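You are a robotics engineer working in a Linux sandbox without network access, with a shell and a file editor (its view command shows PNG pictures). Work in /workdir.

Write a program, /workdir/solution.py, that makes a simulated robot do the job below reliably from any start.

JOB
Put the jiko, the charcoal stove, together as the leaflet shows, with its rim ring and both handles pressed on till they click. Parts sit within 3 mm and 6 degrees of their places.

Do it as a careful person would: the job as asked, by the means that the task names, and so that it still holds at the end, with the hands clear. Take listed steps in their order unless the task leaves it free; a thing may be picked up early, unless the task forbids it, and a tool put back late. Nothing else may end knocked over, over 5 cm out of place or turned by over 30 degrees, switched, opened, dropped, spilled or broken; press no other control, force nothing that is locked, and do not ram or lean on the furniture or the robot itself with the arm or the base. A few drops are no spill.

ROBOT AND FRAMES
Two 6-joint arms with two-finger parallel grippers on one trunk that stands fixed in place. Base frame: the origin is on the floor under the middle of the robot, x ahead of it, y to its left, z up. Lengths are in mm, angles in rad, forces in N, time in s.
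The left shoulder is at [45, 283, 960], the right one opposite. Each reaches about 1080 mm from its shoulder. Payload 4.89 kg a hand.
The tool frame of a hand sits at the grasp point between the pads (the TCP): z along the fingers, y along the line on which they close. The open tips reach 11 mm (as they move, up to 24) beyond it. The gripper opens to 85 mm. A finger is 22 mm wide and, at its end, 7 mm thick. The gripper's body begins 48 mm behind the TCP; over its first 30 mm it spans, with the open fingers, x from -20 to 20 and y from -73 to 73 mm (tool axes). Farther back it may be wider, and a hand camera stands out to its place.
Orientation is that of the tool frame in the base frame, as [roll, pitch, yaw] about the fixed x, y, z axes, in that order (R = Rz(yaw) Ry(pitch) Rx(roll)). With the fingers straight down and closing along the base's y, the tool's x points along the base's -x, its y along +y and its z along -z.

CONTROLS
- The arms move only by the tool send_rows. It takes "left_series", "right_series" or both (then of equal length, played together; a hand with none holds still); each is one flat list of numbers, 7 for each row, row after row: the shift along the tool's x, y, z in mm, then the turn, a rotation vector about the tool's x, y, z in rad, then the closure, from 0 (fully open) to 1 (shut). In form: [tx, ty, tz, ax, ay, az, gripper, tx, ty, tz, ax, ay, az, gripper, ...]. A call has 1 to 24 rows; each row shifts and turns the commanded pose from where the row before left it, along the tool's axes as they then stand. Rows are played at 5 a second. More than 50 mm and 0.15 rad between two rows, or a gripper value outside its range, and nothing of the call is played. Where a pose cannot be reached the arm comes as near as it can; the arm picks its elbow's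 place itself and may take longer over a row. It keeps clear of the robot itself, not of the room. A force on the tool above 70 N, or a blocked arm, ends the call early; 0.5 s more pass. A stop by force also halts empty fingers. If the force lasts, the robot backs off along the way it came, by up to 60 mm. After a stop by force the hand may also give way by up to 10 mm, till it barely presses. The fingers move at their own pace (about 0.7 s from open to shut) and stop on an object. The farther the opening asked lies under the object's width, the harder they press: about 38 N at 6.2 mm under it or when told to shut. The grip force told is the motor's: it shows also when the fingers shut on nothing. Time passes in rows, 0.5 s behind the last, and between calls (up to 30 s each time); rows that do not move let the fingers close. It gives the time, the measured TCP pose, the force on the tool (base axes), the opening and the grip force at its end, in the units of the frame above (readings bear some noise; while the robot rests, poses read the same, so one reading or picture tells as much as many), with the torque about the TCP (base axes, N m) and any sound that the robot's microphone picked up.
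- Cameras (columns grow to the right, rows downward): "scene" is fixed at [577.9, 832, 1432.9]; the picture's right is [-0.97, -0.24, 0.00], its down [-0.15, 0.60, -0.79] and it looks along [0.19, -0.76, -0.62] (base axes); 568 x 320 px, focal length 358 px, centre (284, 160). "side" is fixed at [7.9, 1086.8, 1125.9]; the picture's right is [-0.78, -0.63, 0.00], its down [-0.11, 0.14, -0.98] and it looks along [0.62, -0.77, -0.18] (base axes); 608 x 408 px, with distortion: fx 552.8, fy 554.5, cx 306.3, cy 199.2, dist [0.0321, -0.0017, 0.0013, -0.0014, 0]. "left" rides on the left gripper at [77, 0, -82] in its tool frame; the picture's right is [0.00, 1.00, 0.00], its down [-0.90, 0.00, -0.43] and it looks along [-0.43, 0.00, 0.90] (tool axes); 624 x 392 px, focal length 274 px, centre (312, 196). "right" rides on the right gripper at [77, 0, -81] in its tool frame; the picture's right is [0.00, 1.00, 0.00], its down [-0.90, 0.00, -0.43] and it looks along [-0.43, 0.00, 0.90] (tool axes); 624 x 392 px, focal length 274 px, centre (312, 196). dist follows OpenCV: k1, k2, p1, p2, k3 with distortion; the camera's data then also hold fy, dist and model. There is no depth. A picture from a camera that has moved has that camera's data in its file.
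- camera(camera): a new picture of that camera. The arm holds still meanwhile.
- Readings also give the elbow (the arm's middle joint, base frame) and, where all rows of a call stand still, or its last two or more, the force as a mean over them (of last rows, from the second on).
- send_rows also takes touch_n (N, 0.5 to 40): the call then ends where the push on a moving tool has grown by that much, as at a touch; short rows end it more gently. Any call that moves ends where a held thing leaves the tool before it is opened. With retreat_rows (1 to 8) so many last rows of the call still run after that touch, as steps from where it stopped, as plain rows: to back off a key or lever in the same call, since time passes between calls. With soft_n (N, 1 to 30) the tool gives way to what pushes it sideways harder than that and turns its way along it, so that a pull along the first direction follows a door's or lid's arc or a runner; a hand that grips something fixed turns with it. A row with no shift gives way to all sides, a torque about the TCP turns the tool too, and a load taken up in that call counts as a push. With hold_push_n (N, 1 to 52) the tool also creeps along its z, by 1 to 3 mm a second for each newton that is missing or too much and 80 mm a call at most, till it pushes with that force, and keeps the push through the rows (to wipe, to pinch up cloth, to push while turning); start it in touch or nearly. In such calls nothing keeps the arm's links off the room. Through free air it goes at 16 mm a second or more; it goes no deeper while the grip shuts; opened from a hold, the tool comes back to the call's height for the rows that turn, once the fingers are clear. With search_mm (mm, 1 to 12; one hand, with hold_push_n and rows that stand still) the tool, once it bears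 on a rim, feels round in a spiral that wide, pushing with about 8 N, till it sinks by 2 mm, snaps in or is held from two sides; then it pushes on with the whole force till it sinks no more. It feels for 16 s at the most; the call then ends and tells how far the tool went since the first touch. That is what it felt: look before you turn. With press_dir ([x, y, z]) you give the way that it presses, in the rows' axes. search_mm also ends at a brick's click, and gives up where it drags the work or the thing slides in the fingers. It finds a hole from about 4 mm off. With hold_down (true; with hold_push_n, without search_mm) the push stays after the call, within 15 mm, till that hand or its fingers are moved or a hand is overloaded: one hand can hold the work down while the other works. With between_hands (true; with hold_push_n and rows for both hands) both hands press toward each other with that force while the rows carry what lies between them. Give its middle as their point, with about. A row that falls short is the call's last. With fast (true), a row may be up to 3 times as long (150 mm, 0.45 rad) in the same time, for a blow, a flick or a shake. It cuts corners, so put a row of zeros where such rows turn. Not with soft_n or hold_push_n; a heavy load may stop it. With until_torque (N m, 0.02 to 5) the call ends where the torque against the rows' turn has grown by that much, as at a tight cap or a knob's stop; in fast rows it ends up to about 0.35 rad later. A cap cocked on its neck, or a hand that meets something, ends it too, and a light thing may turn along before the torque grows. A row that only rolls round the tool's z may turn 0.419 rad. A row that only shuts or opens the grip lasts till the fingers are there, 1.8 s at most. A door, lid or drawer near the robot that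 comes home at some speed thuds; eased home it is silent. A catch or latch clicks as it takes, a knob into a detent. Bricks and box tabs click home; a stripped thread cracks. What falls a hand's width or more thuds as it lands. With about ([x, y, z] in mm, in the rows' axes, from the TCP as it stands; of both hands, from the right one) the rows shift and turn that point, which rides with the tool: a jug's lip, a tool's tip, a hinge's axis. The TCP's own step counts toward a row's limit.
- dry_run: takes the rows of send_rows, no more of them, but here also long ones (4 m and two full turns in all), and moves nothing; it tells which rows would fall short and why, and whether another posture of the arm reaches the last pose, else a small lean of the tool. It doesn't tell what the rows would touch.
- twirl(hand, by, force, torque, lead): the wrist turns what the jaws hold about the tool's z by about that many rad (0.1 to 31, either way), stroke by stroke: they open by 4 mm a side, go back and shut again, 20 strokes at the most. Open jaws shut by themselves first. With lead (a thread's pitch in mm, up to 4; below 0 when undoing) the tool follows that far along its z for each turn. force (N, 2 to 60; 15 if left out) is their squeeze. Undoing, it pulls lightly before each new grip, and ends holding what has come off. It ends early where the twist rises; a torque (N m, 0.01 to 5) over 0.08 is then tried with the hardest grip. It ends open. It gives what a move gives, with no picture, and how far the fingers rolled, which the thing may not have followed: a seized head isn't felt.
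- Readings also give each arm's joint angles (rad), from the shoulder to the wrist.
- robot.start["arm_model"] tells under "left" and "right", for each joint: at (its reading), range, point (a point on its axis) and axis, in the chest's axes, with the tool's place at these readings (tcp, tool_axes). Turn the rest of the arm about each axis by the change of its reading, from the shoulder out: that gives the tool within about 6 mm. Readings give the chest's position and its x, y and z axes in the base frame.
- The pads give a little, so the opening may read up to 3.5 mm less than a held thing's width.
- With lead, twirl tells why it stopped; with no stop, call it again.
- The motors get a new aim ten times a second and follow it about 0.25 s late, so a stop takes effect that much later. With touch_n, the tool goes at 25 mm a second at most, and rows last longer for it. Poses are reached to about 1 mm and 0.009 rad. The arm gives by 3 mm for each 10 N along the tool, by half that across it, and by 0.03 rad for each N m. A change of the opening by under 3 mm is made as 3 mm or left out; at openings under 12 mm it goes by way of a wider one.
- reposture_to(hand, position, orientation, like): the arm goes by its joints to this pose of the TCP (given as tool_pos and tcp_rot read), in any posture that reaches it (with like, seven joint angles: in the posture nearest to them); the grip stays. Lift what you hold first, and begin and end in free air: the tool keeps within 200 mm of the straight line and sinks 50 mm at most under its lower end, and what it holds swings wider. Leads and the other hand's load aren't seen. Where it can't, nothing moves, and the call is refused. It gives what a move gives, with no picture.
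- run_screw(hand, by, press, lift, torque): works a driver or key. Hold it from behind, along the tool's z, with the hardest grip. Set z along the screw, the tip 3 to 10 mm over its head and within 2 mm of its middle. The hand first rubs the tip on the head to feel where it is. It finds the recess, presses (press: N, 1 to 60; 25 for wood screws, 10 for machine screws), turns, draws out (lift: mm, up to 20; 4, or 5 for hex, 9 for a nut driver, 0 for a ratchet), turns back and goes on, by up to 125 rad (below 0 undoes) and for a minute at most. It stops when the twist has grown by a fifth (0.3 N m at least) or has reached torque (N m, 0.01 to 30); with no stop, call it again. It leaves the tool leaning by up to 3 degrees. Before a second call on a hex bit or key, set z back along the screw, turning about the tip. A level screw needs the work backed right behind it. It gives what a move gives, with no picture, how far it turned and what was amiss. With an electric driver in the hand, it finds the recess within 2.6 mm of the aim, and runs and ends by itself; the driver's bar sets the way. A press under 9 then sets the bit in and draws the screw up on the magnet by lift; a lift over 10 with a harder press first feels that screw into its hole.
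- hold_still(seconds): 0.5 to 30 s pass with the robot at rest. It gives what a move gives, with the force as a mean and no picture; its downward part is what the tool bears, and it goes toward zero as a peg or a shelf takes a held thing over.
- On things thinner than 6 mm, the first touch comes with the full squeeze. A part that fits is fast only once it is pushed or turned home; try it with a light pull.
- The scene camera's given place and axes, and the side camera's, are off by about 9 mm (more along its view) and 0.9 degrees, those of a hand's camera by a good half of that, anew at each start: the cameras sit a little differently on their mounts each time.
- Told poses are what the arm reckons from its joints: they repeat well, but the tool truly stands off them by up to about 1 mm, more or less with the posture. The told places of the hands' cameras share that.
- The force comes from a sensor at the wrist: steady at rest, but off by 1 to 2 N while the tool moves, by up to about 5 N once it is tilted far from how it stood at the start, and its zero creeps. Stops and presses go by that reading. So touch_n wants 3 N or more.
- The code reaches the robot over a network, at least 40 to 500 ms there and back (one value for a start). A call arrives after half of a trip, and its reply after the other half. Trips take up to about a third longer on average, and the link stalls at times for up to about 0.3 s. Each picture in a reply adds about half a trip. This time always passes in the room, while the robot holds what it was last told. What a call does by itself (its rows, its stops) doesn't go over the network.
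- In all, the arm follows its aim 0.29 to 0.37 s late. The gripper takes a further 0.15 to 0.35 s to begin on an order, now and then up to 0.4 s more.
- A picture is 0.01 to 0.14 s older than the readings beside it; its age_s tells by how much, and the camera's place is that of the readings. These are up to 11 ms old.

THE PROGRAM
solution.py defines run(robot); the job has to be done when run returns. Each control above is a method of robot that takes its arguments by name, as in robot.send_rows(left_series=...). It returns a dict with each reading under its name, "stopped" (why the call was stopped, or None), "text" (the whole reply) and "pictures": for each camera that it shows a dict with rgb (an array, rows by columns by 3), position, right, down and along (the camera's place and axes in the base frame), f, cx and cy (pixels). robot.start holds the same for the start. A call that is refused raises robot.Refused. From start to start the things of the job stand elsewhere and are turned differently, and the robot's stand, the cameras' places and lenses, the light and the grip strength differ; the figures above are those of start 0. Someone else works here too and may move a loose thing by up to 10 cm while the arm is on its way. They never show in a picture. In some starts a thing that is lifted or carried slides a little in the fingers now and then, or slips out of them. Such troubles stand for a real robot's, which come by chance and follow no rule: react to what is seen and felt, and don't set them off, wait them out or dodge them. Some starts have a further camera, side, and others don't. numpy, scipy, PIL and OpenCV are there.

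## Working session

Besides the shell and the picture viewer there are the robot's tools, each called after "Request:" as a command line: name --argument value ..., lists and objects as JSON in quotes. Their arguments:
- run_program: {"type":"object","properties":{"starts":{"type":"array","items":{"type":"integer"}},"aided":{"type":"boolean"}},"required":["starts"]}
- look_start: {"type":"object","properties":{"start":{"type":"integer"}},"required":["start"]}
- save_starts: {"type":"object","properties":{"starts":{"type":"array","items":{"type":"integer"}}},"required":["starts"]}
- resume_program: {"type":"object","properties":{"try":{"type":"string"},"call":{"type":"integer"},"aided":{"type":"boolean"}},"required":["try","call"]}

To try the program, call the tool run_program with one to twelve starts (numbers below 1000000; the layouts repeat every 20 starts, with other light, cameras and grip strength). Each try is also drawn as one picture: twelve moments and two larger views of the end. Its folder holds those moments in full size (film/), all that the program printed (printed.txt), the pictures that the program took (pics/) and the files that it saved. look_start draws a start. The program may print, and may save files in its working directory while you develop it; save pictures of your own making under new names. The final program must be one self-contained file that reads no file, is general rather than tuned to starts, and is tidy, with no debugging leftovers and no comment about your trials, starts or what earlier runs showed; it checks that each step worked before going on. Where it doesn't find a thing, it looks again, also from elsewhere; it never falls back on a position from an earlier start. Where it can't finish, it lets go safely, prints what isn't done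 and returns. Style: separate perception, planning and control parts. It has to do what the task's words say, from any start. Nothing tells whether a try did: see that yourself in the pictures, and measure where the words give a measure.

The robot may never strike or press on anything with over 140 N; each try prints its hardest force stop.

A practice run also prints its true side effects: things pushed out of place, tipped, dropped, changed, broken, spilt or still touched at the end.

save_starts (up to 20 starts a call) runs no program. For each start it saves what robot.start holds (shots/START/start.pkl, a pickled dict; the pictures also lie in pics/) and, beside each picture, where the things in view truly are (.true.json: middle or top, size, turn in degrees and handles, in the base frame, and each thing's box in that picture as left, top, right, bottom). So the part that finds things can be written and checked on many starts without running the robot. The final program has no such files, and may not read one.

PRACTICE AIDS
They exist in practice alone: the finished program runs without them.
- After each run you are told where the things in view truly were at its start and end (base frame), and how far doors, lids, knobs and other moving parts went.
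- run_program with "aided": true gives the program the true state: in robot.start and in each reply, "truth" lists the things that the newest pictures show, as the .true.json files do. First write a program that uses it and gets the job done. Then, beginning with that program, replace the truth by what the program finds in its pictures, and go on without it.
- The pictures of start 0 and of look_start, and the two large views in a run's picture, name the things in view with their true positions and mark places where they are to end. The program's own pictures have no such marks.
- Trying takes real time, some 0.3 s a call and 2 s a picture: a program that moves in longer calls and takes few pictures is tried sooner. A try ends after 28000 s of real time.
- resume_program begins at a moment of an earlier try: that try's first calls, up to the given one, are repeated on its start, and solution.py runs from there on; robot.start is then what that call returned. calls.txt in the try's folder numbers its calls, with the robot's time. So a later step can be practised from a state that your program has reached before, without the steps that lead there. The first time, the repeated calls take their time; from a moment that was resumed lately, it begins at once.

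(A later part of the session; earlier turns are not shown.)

```bash
cd /workdir; ls; wc -l src/*.py dev/*.py; cat src/00_header.py src/10_geometry.py src/20_robot_model.py
```

```text
dev
leaf0_big.png
leaf1_big.png
m.png
m1.png
m2.png
ov.py
ov0.png
ov1.png
pics
runs
shots
solution.py
src
start0
t1.png
t2.png
t3.png
t4.png
t5.png
t6.png
    26 src/00_header.py
   327 src/10_geometry.py
   134 src/20_robot_model.py
   178 src/30_parts.py
   377 src/40_perception.py
    73 src/45_world.py
   130 src/50_planning.py
    76 src/60_control.py
    29 dev/ba.py
    74 dev/base.py
    22 dev/colfit.py
    51 dev/collect.py
     6 dev/data.py
    14 dev/e1.py
    37 dev/e2.py
    41 dev/e3.py
    25 dev/e4.py
    51 dev/e5.py
    16 dev/e6.py
    25 dev/e7.py
    20 dev/fake0.py
     7 dev/flt.py
    15 dev/g1.py
    23 dev/g2.py
     8 dev/g3.py
    15 dev/g4.py
    20 dev/g5.py
    21 dev/g6.py
    93 dev/geofit.py
     5 dev/head.py
    46 dev/label.py
    39 dev/lib.py
    19 dev/mont.py
     6 dev/t1.py
    25 dev/t2.py
    16 dev/t3.py
    11 dev/t4.py
    14 dev/t5.py
    21 dev/t6.py
    11 dev/t7.py
     9 dev/t8.py
    16 dev/t9.py
  2172 total
"""Puts the jiko together: ash pan, clay liner, grate, rim ring, three pot rests, two handles.

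The parts are found and measured with the two hand cameras by fitting their shapes to the
pictures. Each part is gripped, measured again in the hand together with the stove's body,
eased into its place by touch and then checked by eye.

Sections: geometry, the robot, the parts, perception, planning, control, the job.
Lengths are in mm, forces in N; angles are in degrees unless they are joint angles.
"""
import copy
import functools
import itertools
import operator

import cv2
import numpy as np
from scipy.linalg import block_diag
from scipy.spatial.transform import Rotation

first = operator.itemgetter(0)


class Setback(Exception):
    """An attempt did not work out; the step may be tried again."""


# =====================================================================================
# Geometry: poses (4 x 4 matrices, mm) and solids
# =====================================================================================

X, Y, Z = np.eye(3)


def unit(v):
    v = np.asarray(v, float)
    return v / np.maximum(np.linalg.norm(v, axis=-1, keepdims=True), 1e-12)


def pose(position=(0, 0, 0), rotation=None):
    t = np.eye(4)
    t[:3, 3] = position
    if rotation is not None:
        t[:3, :3] = rotation
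    return t


def shift(x=0.0, y=0.0, z=0.0):
    return pose((x, y, z))


def turn(axis, degrees):
    return pose(rotation=cv2.Rodrigues(unit(axis) * np.radians(degrees))[0])


def twist(v):
    """The pose of a shift (mm) and a rotation vector (rad), given as six numbers."""
    return pose(v[:3], cv2.Rodrigues(np.asarray(v[3:], float))[0])


def untwist(t):
    return np.r_[t[:3, 3], Rotation.from_matrix(t[:3, :3]).as_rotvec()]


def frame(position, z, x):
    """The pose with this z axis whose x axis is as near to x as it can be."""
    z = unit(z)
    x = unit(np.asarray(x, float) - z * np.dot(x, z))
    return pose(position, np.column_stack([x, np.cross(z, x), z]))


def inv(t):
    return pose(-t[:3, :3].T @ t[:3, 3], t[:3, :3].T)


def about(point, change):
    return pose(point) @ change @ pose(-np.asarray(point, float))


def apply(t, points):
    return np.asarray(points, float) @ t[:3, :3].T + t[:3, 3]


def apply_each(poses, points):
    """The points as each of several poses puts them: an array poses by points by 3."""
    return points @ poses[:, :3, :3].transpose(0, 2, 1) + poses[:, None, :3, 3]


def heading(degrees):
    return np.array([np.cos(np.radians(degrees)), np.sin(np.radians(degrees)), 0.0])


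def bearing(v):
    return np.degrees(np.arctan2(v[1], v[0]))


def wrap(degrees):
    return (degrees + 180.0) % 360.0 - 180.0


def angle_between(a, b):
    return np.degrees(np.arccos(np.clip(np.dot(unit(a), unit(b)), -1, 1)))


def gap(a, b):
    """How far two poses are apart: (mm, degrees)."""
    d = untwist(inv(a) @ b)
    return np.linalg.norm(d[:3]), np.degrees(np.linalg.norm(d[3:]))


def blend(a, b, s):
    return a @ twist(untwist(inv(a) @ b) * s)


def along_line(a, b, spacing):
    n = max(1, int(np.linalg.norm(b - a) / spacing + 0.4))
    points = a + np.outer((np.arange(n) + 0.5) / n, b - a)
    return points, np.tile(unit(b - a), (n, 1))


class Solid:
    """A solid made from a plane outline (one or more closed loops), placed in its part."""

    def __init__(self, loops, place, tint):
        loops = [np.asarray(loop, float) for loop in loops]
        self.a = np.concatenate(loops)
        self.b = np.concatenate([np.roll(loop, -1, axis=0) for loop in loops])
        self.place = np.eye(4) if place is None else place
        self.back = inv(self.place)
        self.tint = tint

    def moved(self, by):
        other = copy.copy(self)
        other.place = by @ self.place
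        other.back = inv(other.place)
        return other

    def encloses(self, q):
        a, b = self.a, self.b
        rise = np.where(b[:, 1] == a[:, 1], 1e-9, b[:, 1] - a[:, 1])
        spans = (a[:, 1] > q[:, 1:]) != (b[:, 1] > q[:, 1:])
        left = q[:, :1] < a[:, 0] + (q[:, 1:] - a[:, 1]) * (b[:, 0] - a[:, 0]) / rise
        return (spans & left).sum(axis=1) % 2 == 1

    def outline_distance(self, q):
        side = self.b - self.a
        offset = q[:, None] - self.a
        s = np.clip((offset * side).sum(axis=2) / (side * side).sum(axis=1), 0, 1)
        d = np.sqrt(((offset - s[..., None] * side) ** 2).sum(axis=2).min(axis=1))
        return np.where(self.encloses(q), -d, d)

    def outline_points(self, spacing):
        """Points along the outline and its outward normals there."""
        points, tangents = map(np.concatenate, zip(*(along_line(a, b, spacing) for a, b in zip(self.a, self.b))))
        normals = tangents[:, ::-1] * [1, -1]
        normals[self.encloses(points + 0.02 * normals)] *= -1
        return points, normals


class Prism(Solid):
    """An outline in x, y drawn out along z."""

    def __init__(self, loops, z0, z1, place=None, tint=None):
        super().__init__(loops, place, tint)
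        self.z0, self.z1 = z0, z1
        self.low, self.high = np.r_[self.a.min(axis=0), z0], np.r_[self.a.max(axis=0), z1]

    def edges(self, eye, spacing):
        return self.creases(spacing)

    @functools.lru_cache(maxsize=1000)
    def creases(self, spacing):
        lines = []
        for a, b in zip(self.a, self.b):
            lines += [(np.r_[a, z], np.r_[b, z]) for z in (self.z0, self.z1)]
            lines.append((np.r_[a, self.z0], np.r_[a, self.z1]))
        return [tuple(map(np.concatenate, zip(*(along_line(a, b, spacing) for a, b in lines))))]

    def skin(self, spacing):
        rim, normals = self.outline_points(spacing)
        xs, ys, zs = (along_line(self.low, self.high, spacing * np.linalg.norm(self.high - self.low) / size)[0][:, i]
                      for i, size in enumerate(self.high - self.low))
        cap = np.array(list(itertools.product(xs, ys)))
        cap = cap[self.encloses(cap)]
        sides = [(np.insert(rim, 2, z, axis=1), np.insert(normals, 2, 0, axis=1)) for z in zs]
        return sides + [(np.insert(cap, 2, z, axis=1), np.tile(n, (len(cap), 1))) for z, n in ((self.z0, -Z), (self.z1, Z))]

    def first_hit(self, eye, rays):
        side, offset = self.b - self.a, self.a - eye[:2]
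        det = rays[:, :1] * side[:, 1] - rays[:, 1:2] * side[:, 0]
        det = np.where(np.abs(det) < 1e-12, 1e-12, det)
        t = (offset[:, 0] * side[:, 1] - offset[:, 1] * side[:, 0]) / det
        s = (offset[:, 0] * rays[:, 1:2] - offset[:, 1] * rays[:, :1]) / det
        z = eye[2] + t * rays[:, 2:]
        nearest = np.where((t > 0) & (s >= 0) & (s <= 1) & (z >= self.z0) & (z <= self.z1), t, np.inf).min(axis=1)
        for level in (self.z0, self.z1):
            t = (level - eye[2]) / np.where(np.abs(rays[:, 2]) < 1e-12, 1e-12, rays[:, 2])
            hit = (t > 0) & self.encloses(eye[:2] + t[:, None] * rays[:, :2])
            nearest = np.minimum(nearest, np.where(hit, t, np.inf))
        return nearest

    def distance(self, p):
        d = self.outline_distance(p[:, :2])
        h = np.maximum(self.z0 - p[:, 2], p[:, 2] - self.z1)
        return np.minimum(np.maximum(d, h), 0) + np.hypot(np.maximum(d, 0), np.maximum(h, 0))


class Lathe(Solid):
    """An outline in radius, z turned about z."""

    def __init__(self, profile, place=None, tint=None):
        super().__init__([profile], place, tint)
        radius = self.a[:, 0].max()
        self.low = np.array([-radius, -radius, self.a[:, 1].min()])
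        self.high = np.array([radius, radius, self.a[:, 1].max()])

    def edges(self, eye, spacing):
        found = []
        for (r0, z0), (r1, z1) in zip(self.a, self.b):
            if r0 <= 0:
                continue
            phi = np.linspace(0, 2 * np.pi, max(8, int(2 * np.pi * r0 / spacing)), endpoint=False)
            c, s = np.cos(phi), np.sin(phi)
            found.append((np.column_stack([r0 * c, r0 * s, np.full_like(c, z0)]), np.column_stack([-s, c, 0 * c])))
            if r1 > 0 and abs(z1 - z0) > 3:
                grazing = (r0 + (r1 - r0) * (eye[2] - z0) / (z1 - z0)) / max(np.hypot(eye[0], eye[1]), 1e-9)
                if abs(grazing) < 1:
                    for sign in (-1, 1):
                        out = heading(bearing(eye) + sign * np.degrees(np.arccos(grazing)))
                        found.append(along_line(out * r0 + Z * z0, out * r1 + Z * z1, spacing))
        return found

    def skin(self, spacing):
        found = []
        for (r, z), (outward, upward) in zip(*self.outline_points(spacing)):
            if r >= 0:
                phi = np.linspace(0, 2 * np.pi, max(1, round(2 * np.pi * r / spacing)), endpoint=False)
                out = np.column_stack([np.cos(phi), np.sin(phi), 0 * phi])
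                found.append((r * out + z * Z, outward * out + upward * Z))
        return found

    def first_hit(self, eye, rays):
        nearest = np.full(len(rays), np.inf)
        flat = rays[:, 0] ** 2 + rays[:, 1] ** 2
        mixed = rays[:, :2] @ eye[:2]
        start = eye[:2] @ eye[:2]
        for (r0, z0), (r1, z1) in zip(self.a, self.b):
            if abs(z1 - z0) < 1e-6:
                t = (z0 - eye[2]) / np.where(np.abs(rays[:, 2]) < 1e-12, 1e-12, rays[:, 2])
                r2 = flat * t * t + 2 * mixed * t + start
                hit = (t > 0) & (r2 >= min(r0, r1) ** 2) & (r2 <= max(r0, r1) ** 2)
                nearest = np.minimum(nearest, np.where(hit, t, np.inf))
            elif r0 + r1 > 0:
                slope = (r1 - r0) / (z1 - z0)
                r, dr = r0 + slope * (eye[2] - z0), slope * rays[:, 2]
                qa, qb, qc = flat - dr * dr, mixed - r * dr, start - r * r
                qa = np.where(np.abs(qa) < 1e-12, 1e-12, qa)
                square = qb * qb - qa * qc
                for sign in (-1, 1):
                    t = (-qb + sign * np.sqrt(np.maximum(square, 0))) / qa
                    z = eye[2] + t * rays[:, 2]
                    hit = (square > 1e-3 * np.abs(qa)) & (t > 0) & (z >= min(z0, z1)) & (z <= max(z0, z1))
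                    nearest = np.minimum(nearest, np.where(hit, t, np.inf))
        return nearest

    def distance(self, p):
        return self.outline_distance(np.column_stack([np.hypot(p[:, 0], p[:, 1]), p[:, 2]]))


def rectangle(x0, x1, y0, y1):
    return [(x0, y0), (x1, y0), (x1, y1), (x0, y1)]


def centred(width, length):
    return rectangle(-width / 2, width / 2, -length / 2, length / 2)


def box(x0, x1, y0, y1, z0, z1, place=None, tint=None):
    return Prism([rectangle(x0, x1, y0, y1)], z0, z1, place, tint)


def rod(radius, z0, z1, place=None, tint=None):
    return Lathe([(-radius, z0), (radius, z0), (radius, z1), (-radius, z1)], place, tint)


def sleeve(outer, inner, z0, z1, place=None, tint=None):
    return Prism([centred(*outer), centred(*inner)], z0, z1, place, tint)


def strip(a, b, thickness):
    """The outline of a bar from one plane point to another."""
    along = unit(np.subtract(b, a)) * thickness / 2
    across = along[::-1] * [1, -1]
    return [a - along + across, b + along + across, b + along - across, a - along - across]


class Shape:
    """A rigid thing: a union of solids."""

    def __init__(self, *solids):
        self.solids = solids
        corners = np.concatenate([apply(s.place, list(itertools.product(*zip(s.low, s.high)))) for s in solids])
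        self.low, self.high = corners.min(axis=0), corners.max(axis=0)
        self.middle = (self.low + self.high) / 2
        self.radius = np.linalg.norm(self.high - self.low) / 2

    def edges(self, eye, spacing):
        """Points and directions of all creases and of the outline as seen from the eye."""
        points, tangents = [], []
        for solid in self.solids:
            for p, t in solid.edges(apply(solid.back, eye), spacing):
                points.append(apply(solid.place, p))
                tangents.append(t @ solid.place[:3, :3].T)
        return np.concatenate(points), np.concatenate(tangents)

    @functools.lru_cache(maxsize=200)
    def skin(self, spacing):
        """Points all over the surface, the normals there and the solids that they lie on."""
        points, normals, which = [], [], []
        for i, solid in enumerate(self.solids):
            for p, n in solid.skin(spacing):
                points.append(apply(solid.place, p))
                normals.append(n @ solid.place[:3, :3].T)
                which.append(np.full(len(p), i))
        points, normals, which = map(np.concatenate, (points, normals, which))
        outside = self.distance(points + 0.3 * normals) > 0
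        return points[outside], normals[outside], which[outside]

    def cast(self, eye, rays):
        """For unit rays from the eye: the distance to the first hit and the solid hit (-1: none)."""
        nearest, which = np.full(len(rays), np.inf), np.full(len(rays), -1)
        for i, solid in enumerate(self.solids):
            start, local = apply(solid.back, eye), rays @ solid.place[:3, :3]
            to_middle = (solid.low + solid.high) / 2 - start
            near = np.flatnonzero(to_middle @ to_middle - (local @ to_middle) ** 2
                                  <= ((solid.high - solid.low) ** 2).sum() / 4)
            if len(near):
                t = solid.first_hit(start, local[near])
                nearer = t < nearest[near]
                nearest[near[nearer]], which[near[nearer]] = t[nearer], i
        return nearest, which

    def distance(self, points, far=30.0):
        """Signed distance of points from the surface; `far` for all that are farther away."""
        d = np.full(len(points), far)
        for solid in self.solids:
            p = apply(solid.back, points)
            near = np.flatnonzero(((p > solid.low - far) & (p < solid.high + far)).all(axis=1))
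            if len(near):
                d[near] = np.minimum(d[near], solid.distance(p[near]))
        return d



# =====================================================================================
# The robot: shape of a hand, kinematics of an arm
# =====================================================================================

DOWN = np.diag([-1.0, 1.0, -1.0])  # the tool's axes with the fingers straight down
FULL_OPENING = 85.3
ACROSS_HAND = pose(rotation=np.column_stack([Y, Z, X]))


def finger_joint(width):
    """Where a finger is hinged to its link, as (y, z) of the tool."""
    out = 37.0 - (FULL_OPENING - width) / 2
    return np.array([13.2 + out, np.sqrt(57.5 ** 2 - out ** 2) - 77.5])


def finger_reach(width):
    """How far the finger tips reach beyond the TCP."""
    return finger_joint(width)[1] + 44.5


@functools.lru_cache(maxsize=100)
def fingers_shape(width):
    """The fingers and the gripper's body at an opening in whole mm."""
    root, joint = np.array([13.2, -77.5]), finger_joint(width)
    swing = turn(Z, bearing(joint - root) - bearing((37.0, 44.0)))[:2, :2]
    crank = np.array([30.6, -83.5])
    elbow = crank + swing @ [31.5, -3.8]
    pieces = [(joint + rectangle(-7.4, -0.4, 7, 44.5), 11),
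              (joint + [(-5, 7), (-0.4, 34), (4, 28), (4, 5), (20, -1), (22, -11), (-5, -5)], 8),
              (strip(root, joint, 12), 19.5),
              (strip(joint + [18, -6.5], elbow, 11), 9),
              (strip(crank, elbow, 13), 11)]
    fingers = [Prism([np.array(outline) * [side, 1]], -half, half, ACROSS_HAND)
               for outline, half in pieces for side in (1, -1)]
    return Shape(*fingers, box(-30, 30, -43, 43, -110, -65))


@functools.lru_cache(maxsize=100)
def hand_shape(width):
    """The whole hand, with its camera."""
    return Shape(*fingers_shape(width).solids, rod(39, -190, -105),
                 box(-17, 17, -17, 17, -32, 0, shift(77, 0, -81.6) @ turn(Y, -25.5)), box(35, 75, -8, 8, -124, -98))


@functools.lru_cache(maxsize=100)
def hand_points(width):
    """Points on the hand's surface, densest at the finger tips."""
    solids = hand_shape(width).solids
    return np.concatenate([Shape(*solids[:2]).edges(Z, 5)[0], Shape(*solids[:4]).skin(7)[0],
                           Shape(*solids[4:10]).skin(11)[0], Shape(*solids[10:]).skin(17)[0]])


class Arm:
    """An arm's kinematics and its latest readings. The left arm is the right one mirrored."""

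    SHOULDER = np.array([60.0, -420.0, 960.0])
    UPPER, FORE, ASIDE, WRIST, HAND = 425.0, 392.0, 134.0, 100.0, 242.0
    # Comfortable ranges of: trunk joint, shoulder, elbow, and the tool's pitch, sway and spin.
    LOWEST = np.array([-1.2, -1.0, 0.3, -1.6, -1.15, -2.95])
    HIGHEST = np.array([1.2, 1.8, 2.5, 1.0, 1.15, 2.95])

    def __init__(self, side):
        self.side = side
        self.outward = 1.0 if side == "left" else -1.0
        self.mirror = np.diag([1.0, -self.outward, 1.0, 1.0])
        self.pose = np.eye(4)
        self.width = FULL_OPENING
        self.force = np.zeros(3)
        self.closure = 0.0
        self.mount = np.eye(4)  # the camera in the tool's frame
        self.table_colour = None  # as this camera sees it
        self.load = None  # the thing in the hand
        self.hold = None  # its pose in the tool's frame
        self.grip = None  # how it was gripped

    def angles(self, poses):
        """The six angles named above for each tool pose; out of reach, the elbow's is below zero."""
        t = self.mirror @ np.reshape(poses, (-1, 4, 4)) @ self.mirror
        wrist = t[:, :3, 3] - self.HAND * t[:, :3, 2] - self.SHOULDER
        ahead = np.sqrt(np.maximum(wrist[:, 0] ** 2 + wrist[:, 1] ** 2 - self.ASIDE ** 2, 1))
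        trunk = np.arctan2(wrist[:, 1], wrist[:, 0]) - np.arctan2(self.ASIDE, ahead)
        local = Rotation.from_rotvec(np.outer(-trunk, Z)).as_matrix() @ t[:, :3, :3] @ DOWN
        pitch = np.arctan2(local[:, 0, 2], local[:, 2, 2])
        sway = -np.arcsin(np.clip(local[:, 1, 2], -1, 1))
        spin = np.arctan2(local[:, 1, 0], local[:, 1, 1])
        u, v = ahead - self.WRIST * np.cos(pitch), wrist[:, 2] + self.WRIST * np.sin(pitch)
        c = (u * u + v * v - self.UPPER ** 2 - self.FORE ** 2) / (2 * self.UPPER * self.FORE)
        elbow = np.where(c < 1, np.arccos(np.clip(c, -1, 1)), 1 - c)
        shoulder = np.arctan2(u, v) - np.arctan2(self.FORE * np.sin(elbow), self.UPPER + self.FORE * np.cos(elbow))
        return np.column_stack([trunk, shoulder, elbow, pitch, sway, spin])

    def slack(self, poses):
        """How far (rad) each pose stays inside the comfortable ranges; below zero if outside."""
        q = self.angles(poses)
        return np.minimum(q - self.LOWEST, self.HIGHEST - q).min(axis=1)

    def coordinates(self, poses):
        """Position, pitch, sway and spin: a straight line in these never winds up the wrist."""
        return np.column_stack([np.reshape(poses, (-1, 4, 4))[:, :3, 3], self.angles(poses)[:, 3:]])

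    def tool_poses(self, coordinates):
        local = Rotation.from_euler("YXZ", coordinates[:, 3:]).as_matrix()
        position = coordinates[:, :3] * self.mirror.diagonal()[:3]
        x, y, _ = (position - self.SHOULDER).T
        trunk = np.arctan2(y, x) - np.arcsin(np.clip((self.ASIDE - self.HAND * local[:, 1, 2]) / np.hypot(x, y), -1, 1))
        t = np.tile(np.eye(4), (len(local), 1, 1))
        t[:, :3, :3] = Rotation.from_rotvec(np.outer(trunk, Z)).as_matrix() @ local @ DOWN
        t[:, :3, 3] = position
        return self.mirror @ t @ self.mirror

    def links(self, poses):
        """The links behind the hand as (one end, other end, radius), for each tool pose."""
        t = self.mirror @ np.reshape(poses, (-1, 4, 4)) @ self.mirror
        trunk, shoulder, _, pitch = self.angles(poses)[:, :4, None].transpose(1, 0, 2)
        ahead, aside = np.cos(trunk) * X + np.sin(trunk) * Y, np.cos(trunk) * Y - np.sin(trunk) * X
        fingers, forward = t[:, :3, 2], np.cos(pitch) * ahead - np.sin(pitch) * Z
        elbow = self.SHOULDER + self.UPPER * (np.sin(shoulder) * ahead + np.cos(shoulder) * Z)
        third = t[:, :3, 3] - self.HAND * fingers
        second = third - self.WRIST * forward
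        first = second - 127 * aside
        links = [(self.SHOULDER + 138 * aside, elbow + 138 * aside, 58), (elbow + 200 * aside, elbow - 50 * aside, 62),
                 (elbow + 7 * aside, first, 45), (first - 55 * aside, second, 43),
                 (second - 55 * forward, third, 43), (third - 55 * fingers, third + 55 * fingers, 42)]
        flip = self.mirror.diagonal()[:3]
        return [(a * flip, b * flip, radius) for a, b, radius in links]

    def shapes(self, tool=None, width=None):
        """Hand and links as (shape, pose), where they are or as they would be."""
        tool = self.pose if tool is None else tool
        rods = [rod(radius, 0, np.linalg.norm(b[0] - a[0]), frame(a[0], b[0] - a[0], [0.3, 0.5, 0.8]))
                for a, b, radius in self.links(tool)]
        return [(hand_shape(round(self.width if width is None else width)), tool), (Shape(*rods), np.eye(4))]
```

```bash
cd /workdir; cat src/30_parts.py
```

```text
# =====================================================================================
# The parts: their shapes, their places on the stove and the ways to grip them
# =====================================================================================

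# The body's frame: on its axis at table level, the mouth toward -y, the handles along x.
REST_SOCKETS = [turn(Z, azimuth) @ shift(111.0) for azimuth in (90, 210, 330)]
HANDLE_SOCKETS = [turn(Z, azimuth) @ shift(128.2) for azimuth in (0, 180)]
STANDING = turn(X, 90)  # stands an outline in x, y up into x, z
BOARD_THICKNESS = 9.0

BODY_SHAPE = Shape(
    Lathe([(0, 0), (95, 0), (70, 59.5), (93, 118), (90, 118), (67, 59.5), (0, 59.5)], tint="green"),
    Prism([rectangle(-30, 30, 0, 40), rectangle(-27.1, 27.1, 4.6, 37.5)], 70, 105, STANDING, "green"),
    box(-26.6, 26.6, -33.7, 33.7, 59.4, 59.6),
    *[sleeve((14.6, 14.6), (10.4, 10.4), 84.8, 107.7, place, "black") for place in REST_SOCKETS],
    *[box(-29, -7.3, -3.9, 3.9, 88, 99, place, "black") for place in REST_SOCKETS],
    *[sleeve((10.8, 26.6), (6.4, 23), 71.8, 94.7, place, "black") for place in HANDLE_SOCKETS],
    *[box(-51, -5.4, -3.9, 3.9, 76.3, 87.4, place, "black") for place in HANDLE_SOCKETS])
PAN_SHAPE = Shape(
    Prism([rectangle(-25.8, 25.8, 0, 136), rectangle(-23.6, 23.6, 0.01, 134)], 1, 27, tint="mirror"),
    box(-23.6, 23.6, 0, 134, 1, 3, tint="steel"),
    box(-33, 33, -3, 0, 0, 38, tint="black"),
    box(-6.3, 6.3, -30, -3, 7.5, 29, tint="wood"))
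LINER_SHAPE = Shape(Lathe([(75.3, 75), (87.5, 75), (64, 0), (40, 0), (40, 11.6), (55.7, 11.6)], tint="clay"))
GRATE_SHAPE = Shape(Lathe([(0, 0), (53, 0), (53, 5.7), (7, 5.7), (7, 30), (0, 30)], tint="black"))
RING_SHAPE = Shape(Lathe([(73.5, 28), (97.5, 28), (97.5, 0), (94.5, 0), (94.5, 25), (73.5, 25)], tint="steel"))
REST_SHAPE = Shape(Prism([[(-4, 0), (4, 0), (4, 65), (-56, 65), (-56, 50.6), (-4, 50.6)]], -4, 4, STANDING, "black"))
HANDLE_SHAPE = Shape(
    rod(10, -39.5, 39.5, STANDING, "wood"),
    box(-3.9, 3.9, -13.1, 13.1, -30, -9, tint="steel"),
    box(-1.7, 1.7, -10.3, 10.3, -52, -30, tint="steel"))
LINER_BOARD_SHAPE = Shape(
    box(-140, 140, -160, 160, 0, BOARD_THICKNESS, tint="board"),
    *[sleeve((13, 30), (6.4, 23), BOARD_THICKNESS, 33, shift(x, -105), "board") for x in (30, 95)])
RIM_BOARD_SHAPE = Shape(
    box(-135, 135, -160, 160, 0, BOARD_THICKNESS, tint="board"),
    *[sleeve((17, 17), (10.4, 10.4), BOARD_THICKNESS, 33, shift(x, -120), "board") for x in (-57, 30, 117)])


class Grip:
    """A way to hold a part or, with no width, to press on it with the shut finger tips.

    contact: a frame between the pads, turned like the tool; beyond: how far the tips reach past it;
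    cost: how much worse it is than the best grip; for_seating: whether the part may be put in place so.
    """

    def __init__(self, contact, width, beyond, cost, for_seating):
        self.point, self.width, self.cost, self.for_seating = contact[:3, 3], width, cost, for_seating
        self.tool = contact @ shift(z=beyond - finger_reach(width))  # in the part's frame
        self.opening = min(width + 16, FULL_OPENING) if width else 0.0


def grips(point, fingers, closing, width, beyond, leans, cost=0.0, for_seating=True, places=(np.eye(4),)):
    """Grips at a point, repeated at each of the places, leaning about the closing line, the camera on either side."""
    contact = frame(point, fingers, np.cross(closing, fingers))
    return [Grip(place @ contact @ turn(Y, lean) @ turn(Z, flip), width, beyond, cost + min(abs(lean), 60) / 40, for_seating)
            for place in places for lean in leans for flip in (0, 180)]


def around(axis, step, start=0, end=360):
    return [turn(axis, degrees) for degrees in np.arange(start, end, step)]


ANY_LEAN = range(-180, 180, 15)
SOME_LEAN = (0, -15, 15, -30, 30)
BODY_GRIPS = grips((87.5, 0, 107.8), (-0.366, 0, -0.93), (0.93, 0, -0.366), 3, 11, SOME_LEAN, places=around(Z, 10))
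PAN_GRIPS = [
    *grips((0, -18, 19), -Z, X, 12.6, 8, ANY_LEAN),
    *grips((0, -18, 18), Y, Z, 21.5, 5, range(-90, 91, 15), 2, False),
    *grips((0, 0, 14), -Z, X, 51.6, 7, ANY_LEAN, 0, False, [shift(y=45), shift(y=90)]),
    *grips((0, 0, 14), Y, Z, 26, 20, (-90, 90), 2, False, [shift(y=60)])]
LINER_GRIPS = [
    *grips((77.2, 0, 61.6), (-0.299, 0, -0.954), (0.954, 0, -0.299), 14, 15, SOME_LEAN, places=around(Z, 20)),
    *grips((53.5, 0, 5), Z, X, 28, 6, SOME_LEAN, 2, False, around(Z, 30))]
GRATE_GRIPS = [
    *grips((0, 0, 19), -Z, Y, 14, 8, (0, -12, 12, -24, 24), places=around(Z, 30)),
    *grips((42, 0, 2.85), -X, Z, 5.7, 11, SOME_LEAN, 2, False, around(Z, 30))]
RING_GRIPS = [
    *grips((85.5, 0, 24), -Z, X, 24, 6, (0, -12, 12, -24, 24), places=around(Z, 20)),
    *grips((96, 0, 8), Z, X, 3, 12, SOME_LEAN, 2, False, around(Z, 30))]
REST_GRIPS = [
    *grips((-1, 0, 56), -Z, Y, 8, 9, ANY_LEAN),
    *grips((-7, 0, 59), -Z, Y, 8, 6, ANY_LEAN, 0.5),
    *grips((-42, 0, 58), -Z, Y, 8, 6, ANY_LEAN, 2, False),
    *grips((0, 0, 14), -Z, Y, 8, 6, ANY_LEAN, 2, False),
    *grips((0, 0, 57.8), X, Z, 14.4, 2.5, (-90, 90), 1, False, [shift(-22), shift(-44)]),
    *grips((0, 0, 0), Z, X, 8, 2.5, (-90, 90), 1, False, [shift(z=12), shift(z=32)])]
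HANDLE_GRIPS = [
    *[grip for along in (0, -12, 12, -27, 27) for roll in range(-180, 180, 15)
      for grip in grips((0, along, 0), -Z, X, 20, 7.5, SOME_LEAN + (-45, 45), abs(along) / 10 + min(abs(roll), 45) / 30,
                        abs(roll) <= 30, [turn(Y, roll)])],
    *grips((0, 0, -24), -Z, Y, 26, 3.5, (-105, -90, -75, 75, 90, 105), 0, False)]
RING_PRESSES = grips((85.5, 0, 28), -Z, Y, 0, 0, (0, -12, 12, -24, 24), places=[
    place @ about((85.5, 0, 28), turn(X, sway)) for place in around(Z, 15) for sway in (0, -15, 15)])
HANDLE_PRESSES = grips((0, 0, 10), -Z, X, 0, 0, (0, -10, 10, -20, 20), places=around(Z, 45))


class Kind:
    """What is known of a sort of thing.

    resting: the ways it can lie, each kept as a pose over the surface that bears it;
    turns: changes of pose that only its smaller features give away; twins: those that only its edges do;
    is_round: whether turning it about its z changes nothing; tilt: how far it may lean out of a way of lying.
    """

    def __init__(self, name, shape, resting, ways_to_grip=(), turns=(), twins=(), is_round=False, tilt=10.0):
        self.name, self.shape, self.grips = name, shape, ways_to_grip
        self.turns, self.twins, self.is_round, self.tilt = turns, twins, is_round, tilt
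        self.resting = [shift(z=-apply(way, shape.skin(4)[0])[:, 2].min()) @ way for way in resting]


UPRIGHT, OVER = np.eye(4), turn(X, 180)
BODY = Kind("body", BODY_SHAPE, [UPRIGHT], BODY_GRIPS, turns=around(Z, 10, 10), twins=around(Z, 60, 60), tilt=0.3)
PAN = Kind("ash pan", PAN_SHAPE, around(Y, 90), PAN_GRIPS, turns=[about((0, 68, 14), turn(Z, 180))],
           twins=[about((0, 68, 17), change) for change in around(Y, 90, 90)])
LINER = Kind("clay liner", LINER_SHAPE, [UPRIGHT, OVER, turn(X, 72.5)], LINER_GRIPS, is_round=True)
GRATE = Kind("grate", GRATE_SHAPE, [UPRIGHT, turn(X, 152)], GRATE_GRIPS, twins=[about((0, 0, 3), OVER)], is_round=True)
RING = Kind("rim ring", RING_SHAPE, [UPRIGHT, OVER], RING_GRIPS, twins=[about((0, 0, 14), OVER)], is_round=True)
REST = Kind("pot rest", REST_SHAPE, [UPRIGHT, turn(X, 90), turn(X, -90)], REST_GRIPS,
            twins=[about((-26, 0, 58), turn(Z, 180)), about((-1, 0, 60), turn((1, 0, 1), 180))])
HANDLE = Kind("handle", HANDLE_SHAPE, [turn(Y, a) for a in (0, 50, 81)], HANDLE_GRIPS, turns=around(Y, 15, 15))
BOARDS = [Kind(name, shape, [UPRIGHT], tilt=0.3)
          for name, shape in (("liner board", LINER_BOARD_SHAPE), ("rim board", RIM_BOARD_SHAPE))]


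class Seat:
    """A part's place on the stove.

    poses: the part's poses there, all equally right, in the body's frame; way: the direction in which it goes in;
    entry: how far before its place its tip (a point of the part) meets the opening;
    short: how far before its place the fingers may have to let go of it; lift: how high it goes in over its place;
    presses: ways to press it till it clicks, and hands: how many of them that takes.
    """

    def __init__(self, kind, poses, entry, tip, way=-Z, short=0.0, lift=0.0, presses=(), hands=1):
        self.kind, self.poses, self.entry, self.tip, self.way = kind, np.array(poses), entry, np.array(tip, float), way
        self.short, self.lift, self.presses, self.hands = short, lift, presses, hands

    def before(self, distance, above=0.0):
        """The shift from the place back along the way in."""
        return pose((self.lift + above) * Z - distance * self.way)

    def error(self, relative):
        """How far (mm, degrees) a pose in the body's frame is from this place."""
        middle = self.kind.shape.middle
        if self.kind.is_round:
            degrees = angle_between(relative[:3, 2], Z)
        else:
            degrees = min(gap(relative, place)[1] for place in self.poses)
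        return np.linalg.norm(apply(relative, middle) - apply(self.poses[0], middle)), degrees


SEATS = [  # in the leaflet's order
    Seat(PAN, [shift(0, -105, 3.7)], 136, (0, 136, 27), way=Y, lift=3.0),
    Seat(LINER, shift(z=59.5) @ around(Z, 15), 40, (0, 0, 12), short=17),
    Seat(GRATE, shift(z=71.4) @ around(Z, 15), 25, (0, 0, 6)),
    Seat(RING, shift(z=110) @ around(Z, 15), 8, (0, 0, 28), short=6, presses=RING_PRESSES, hands=2),
    *[Seat(REST, [socket @ shift(z=87.3)], 20.5, (0, 0, 0)) for socket in REST_SOCKETS],
    *[Seat(HANDLE, socket @ shift(z=124.7) @ around(Z, 180), 22, (0, 0, -52), short=3, presses=HANDLE_PRESSES)
      for socket in HANDLE_SOCKETS]]


class Thing:
    """One thing of some kind, where it is believed to be."""

    def __init__(self, kind, place):
        self.kind, self.pose = kind, place
        self.seat = None  # set once it is on the stove

    @property
    def middle(self):
        return apply(self.pose, self.kind.shape.middle)

    def points(self, count=40):
        points = self.kind.shape.skin(self.kind.shape.radius / 9)[0]
        return apply(self.pose, points[::max(1, len(points) // count)])
```

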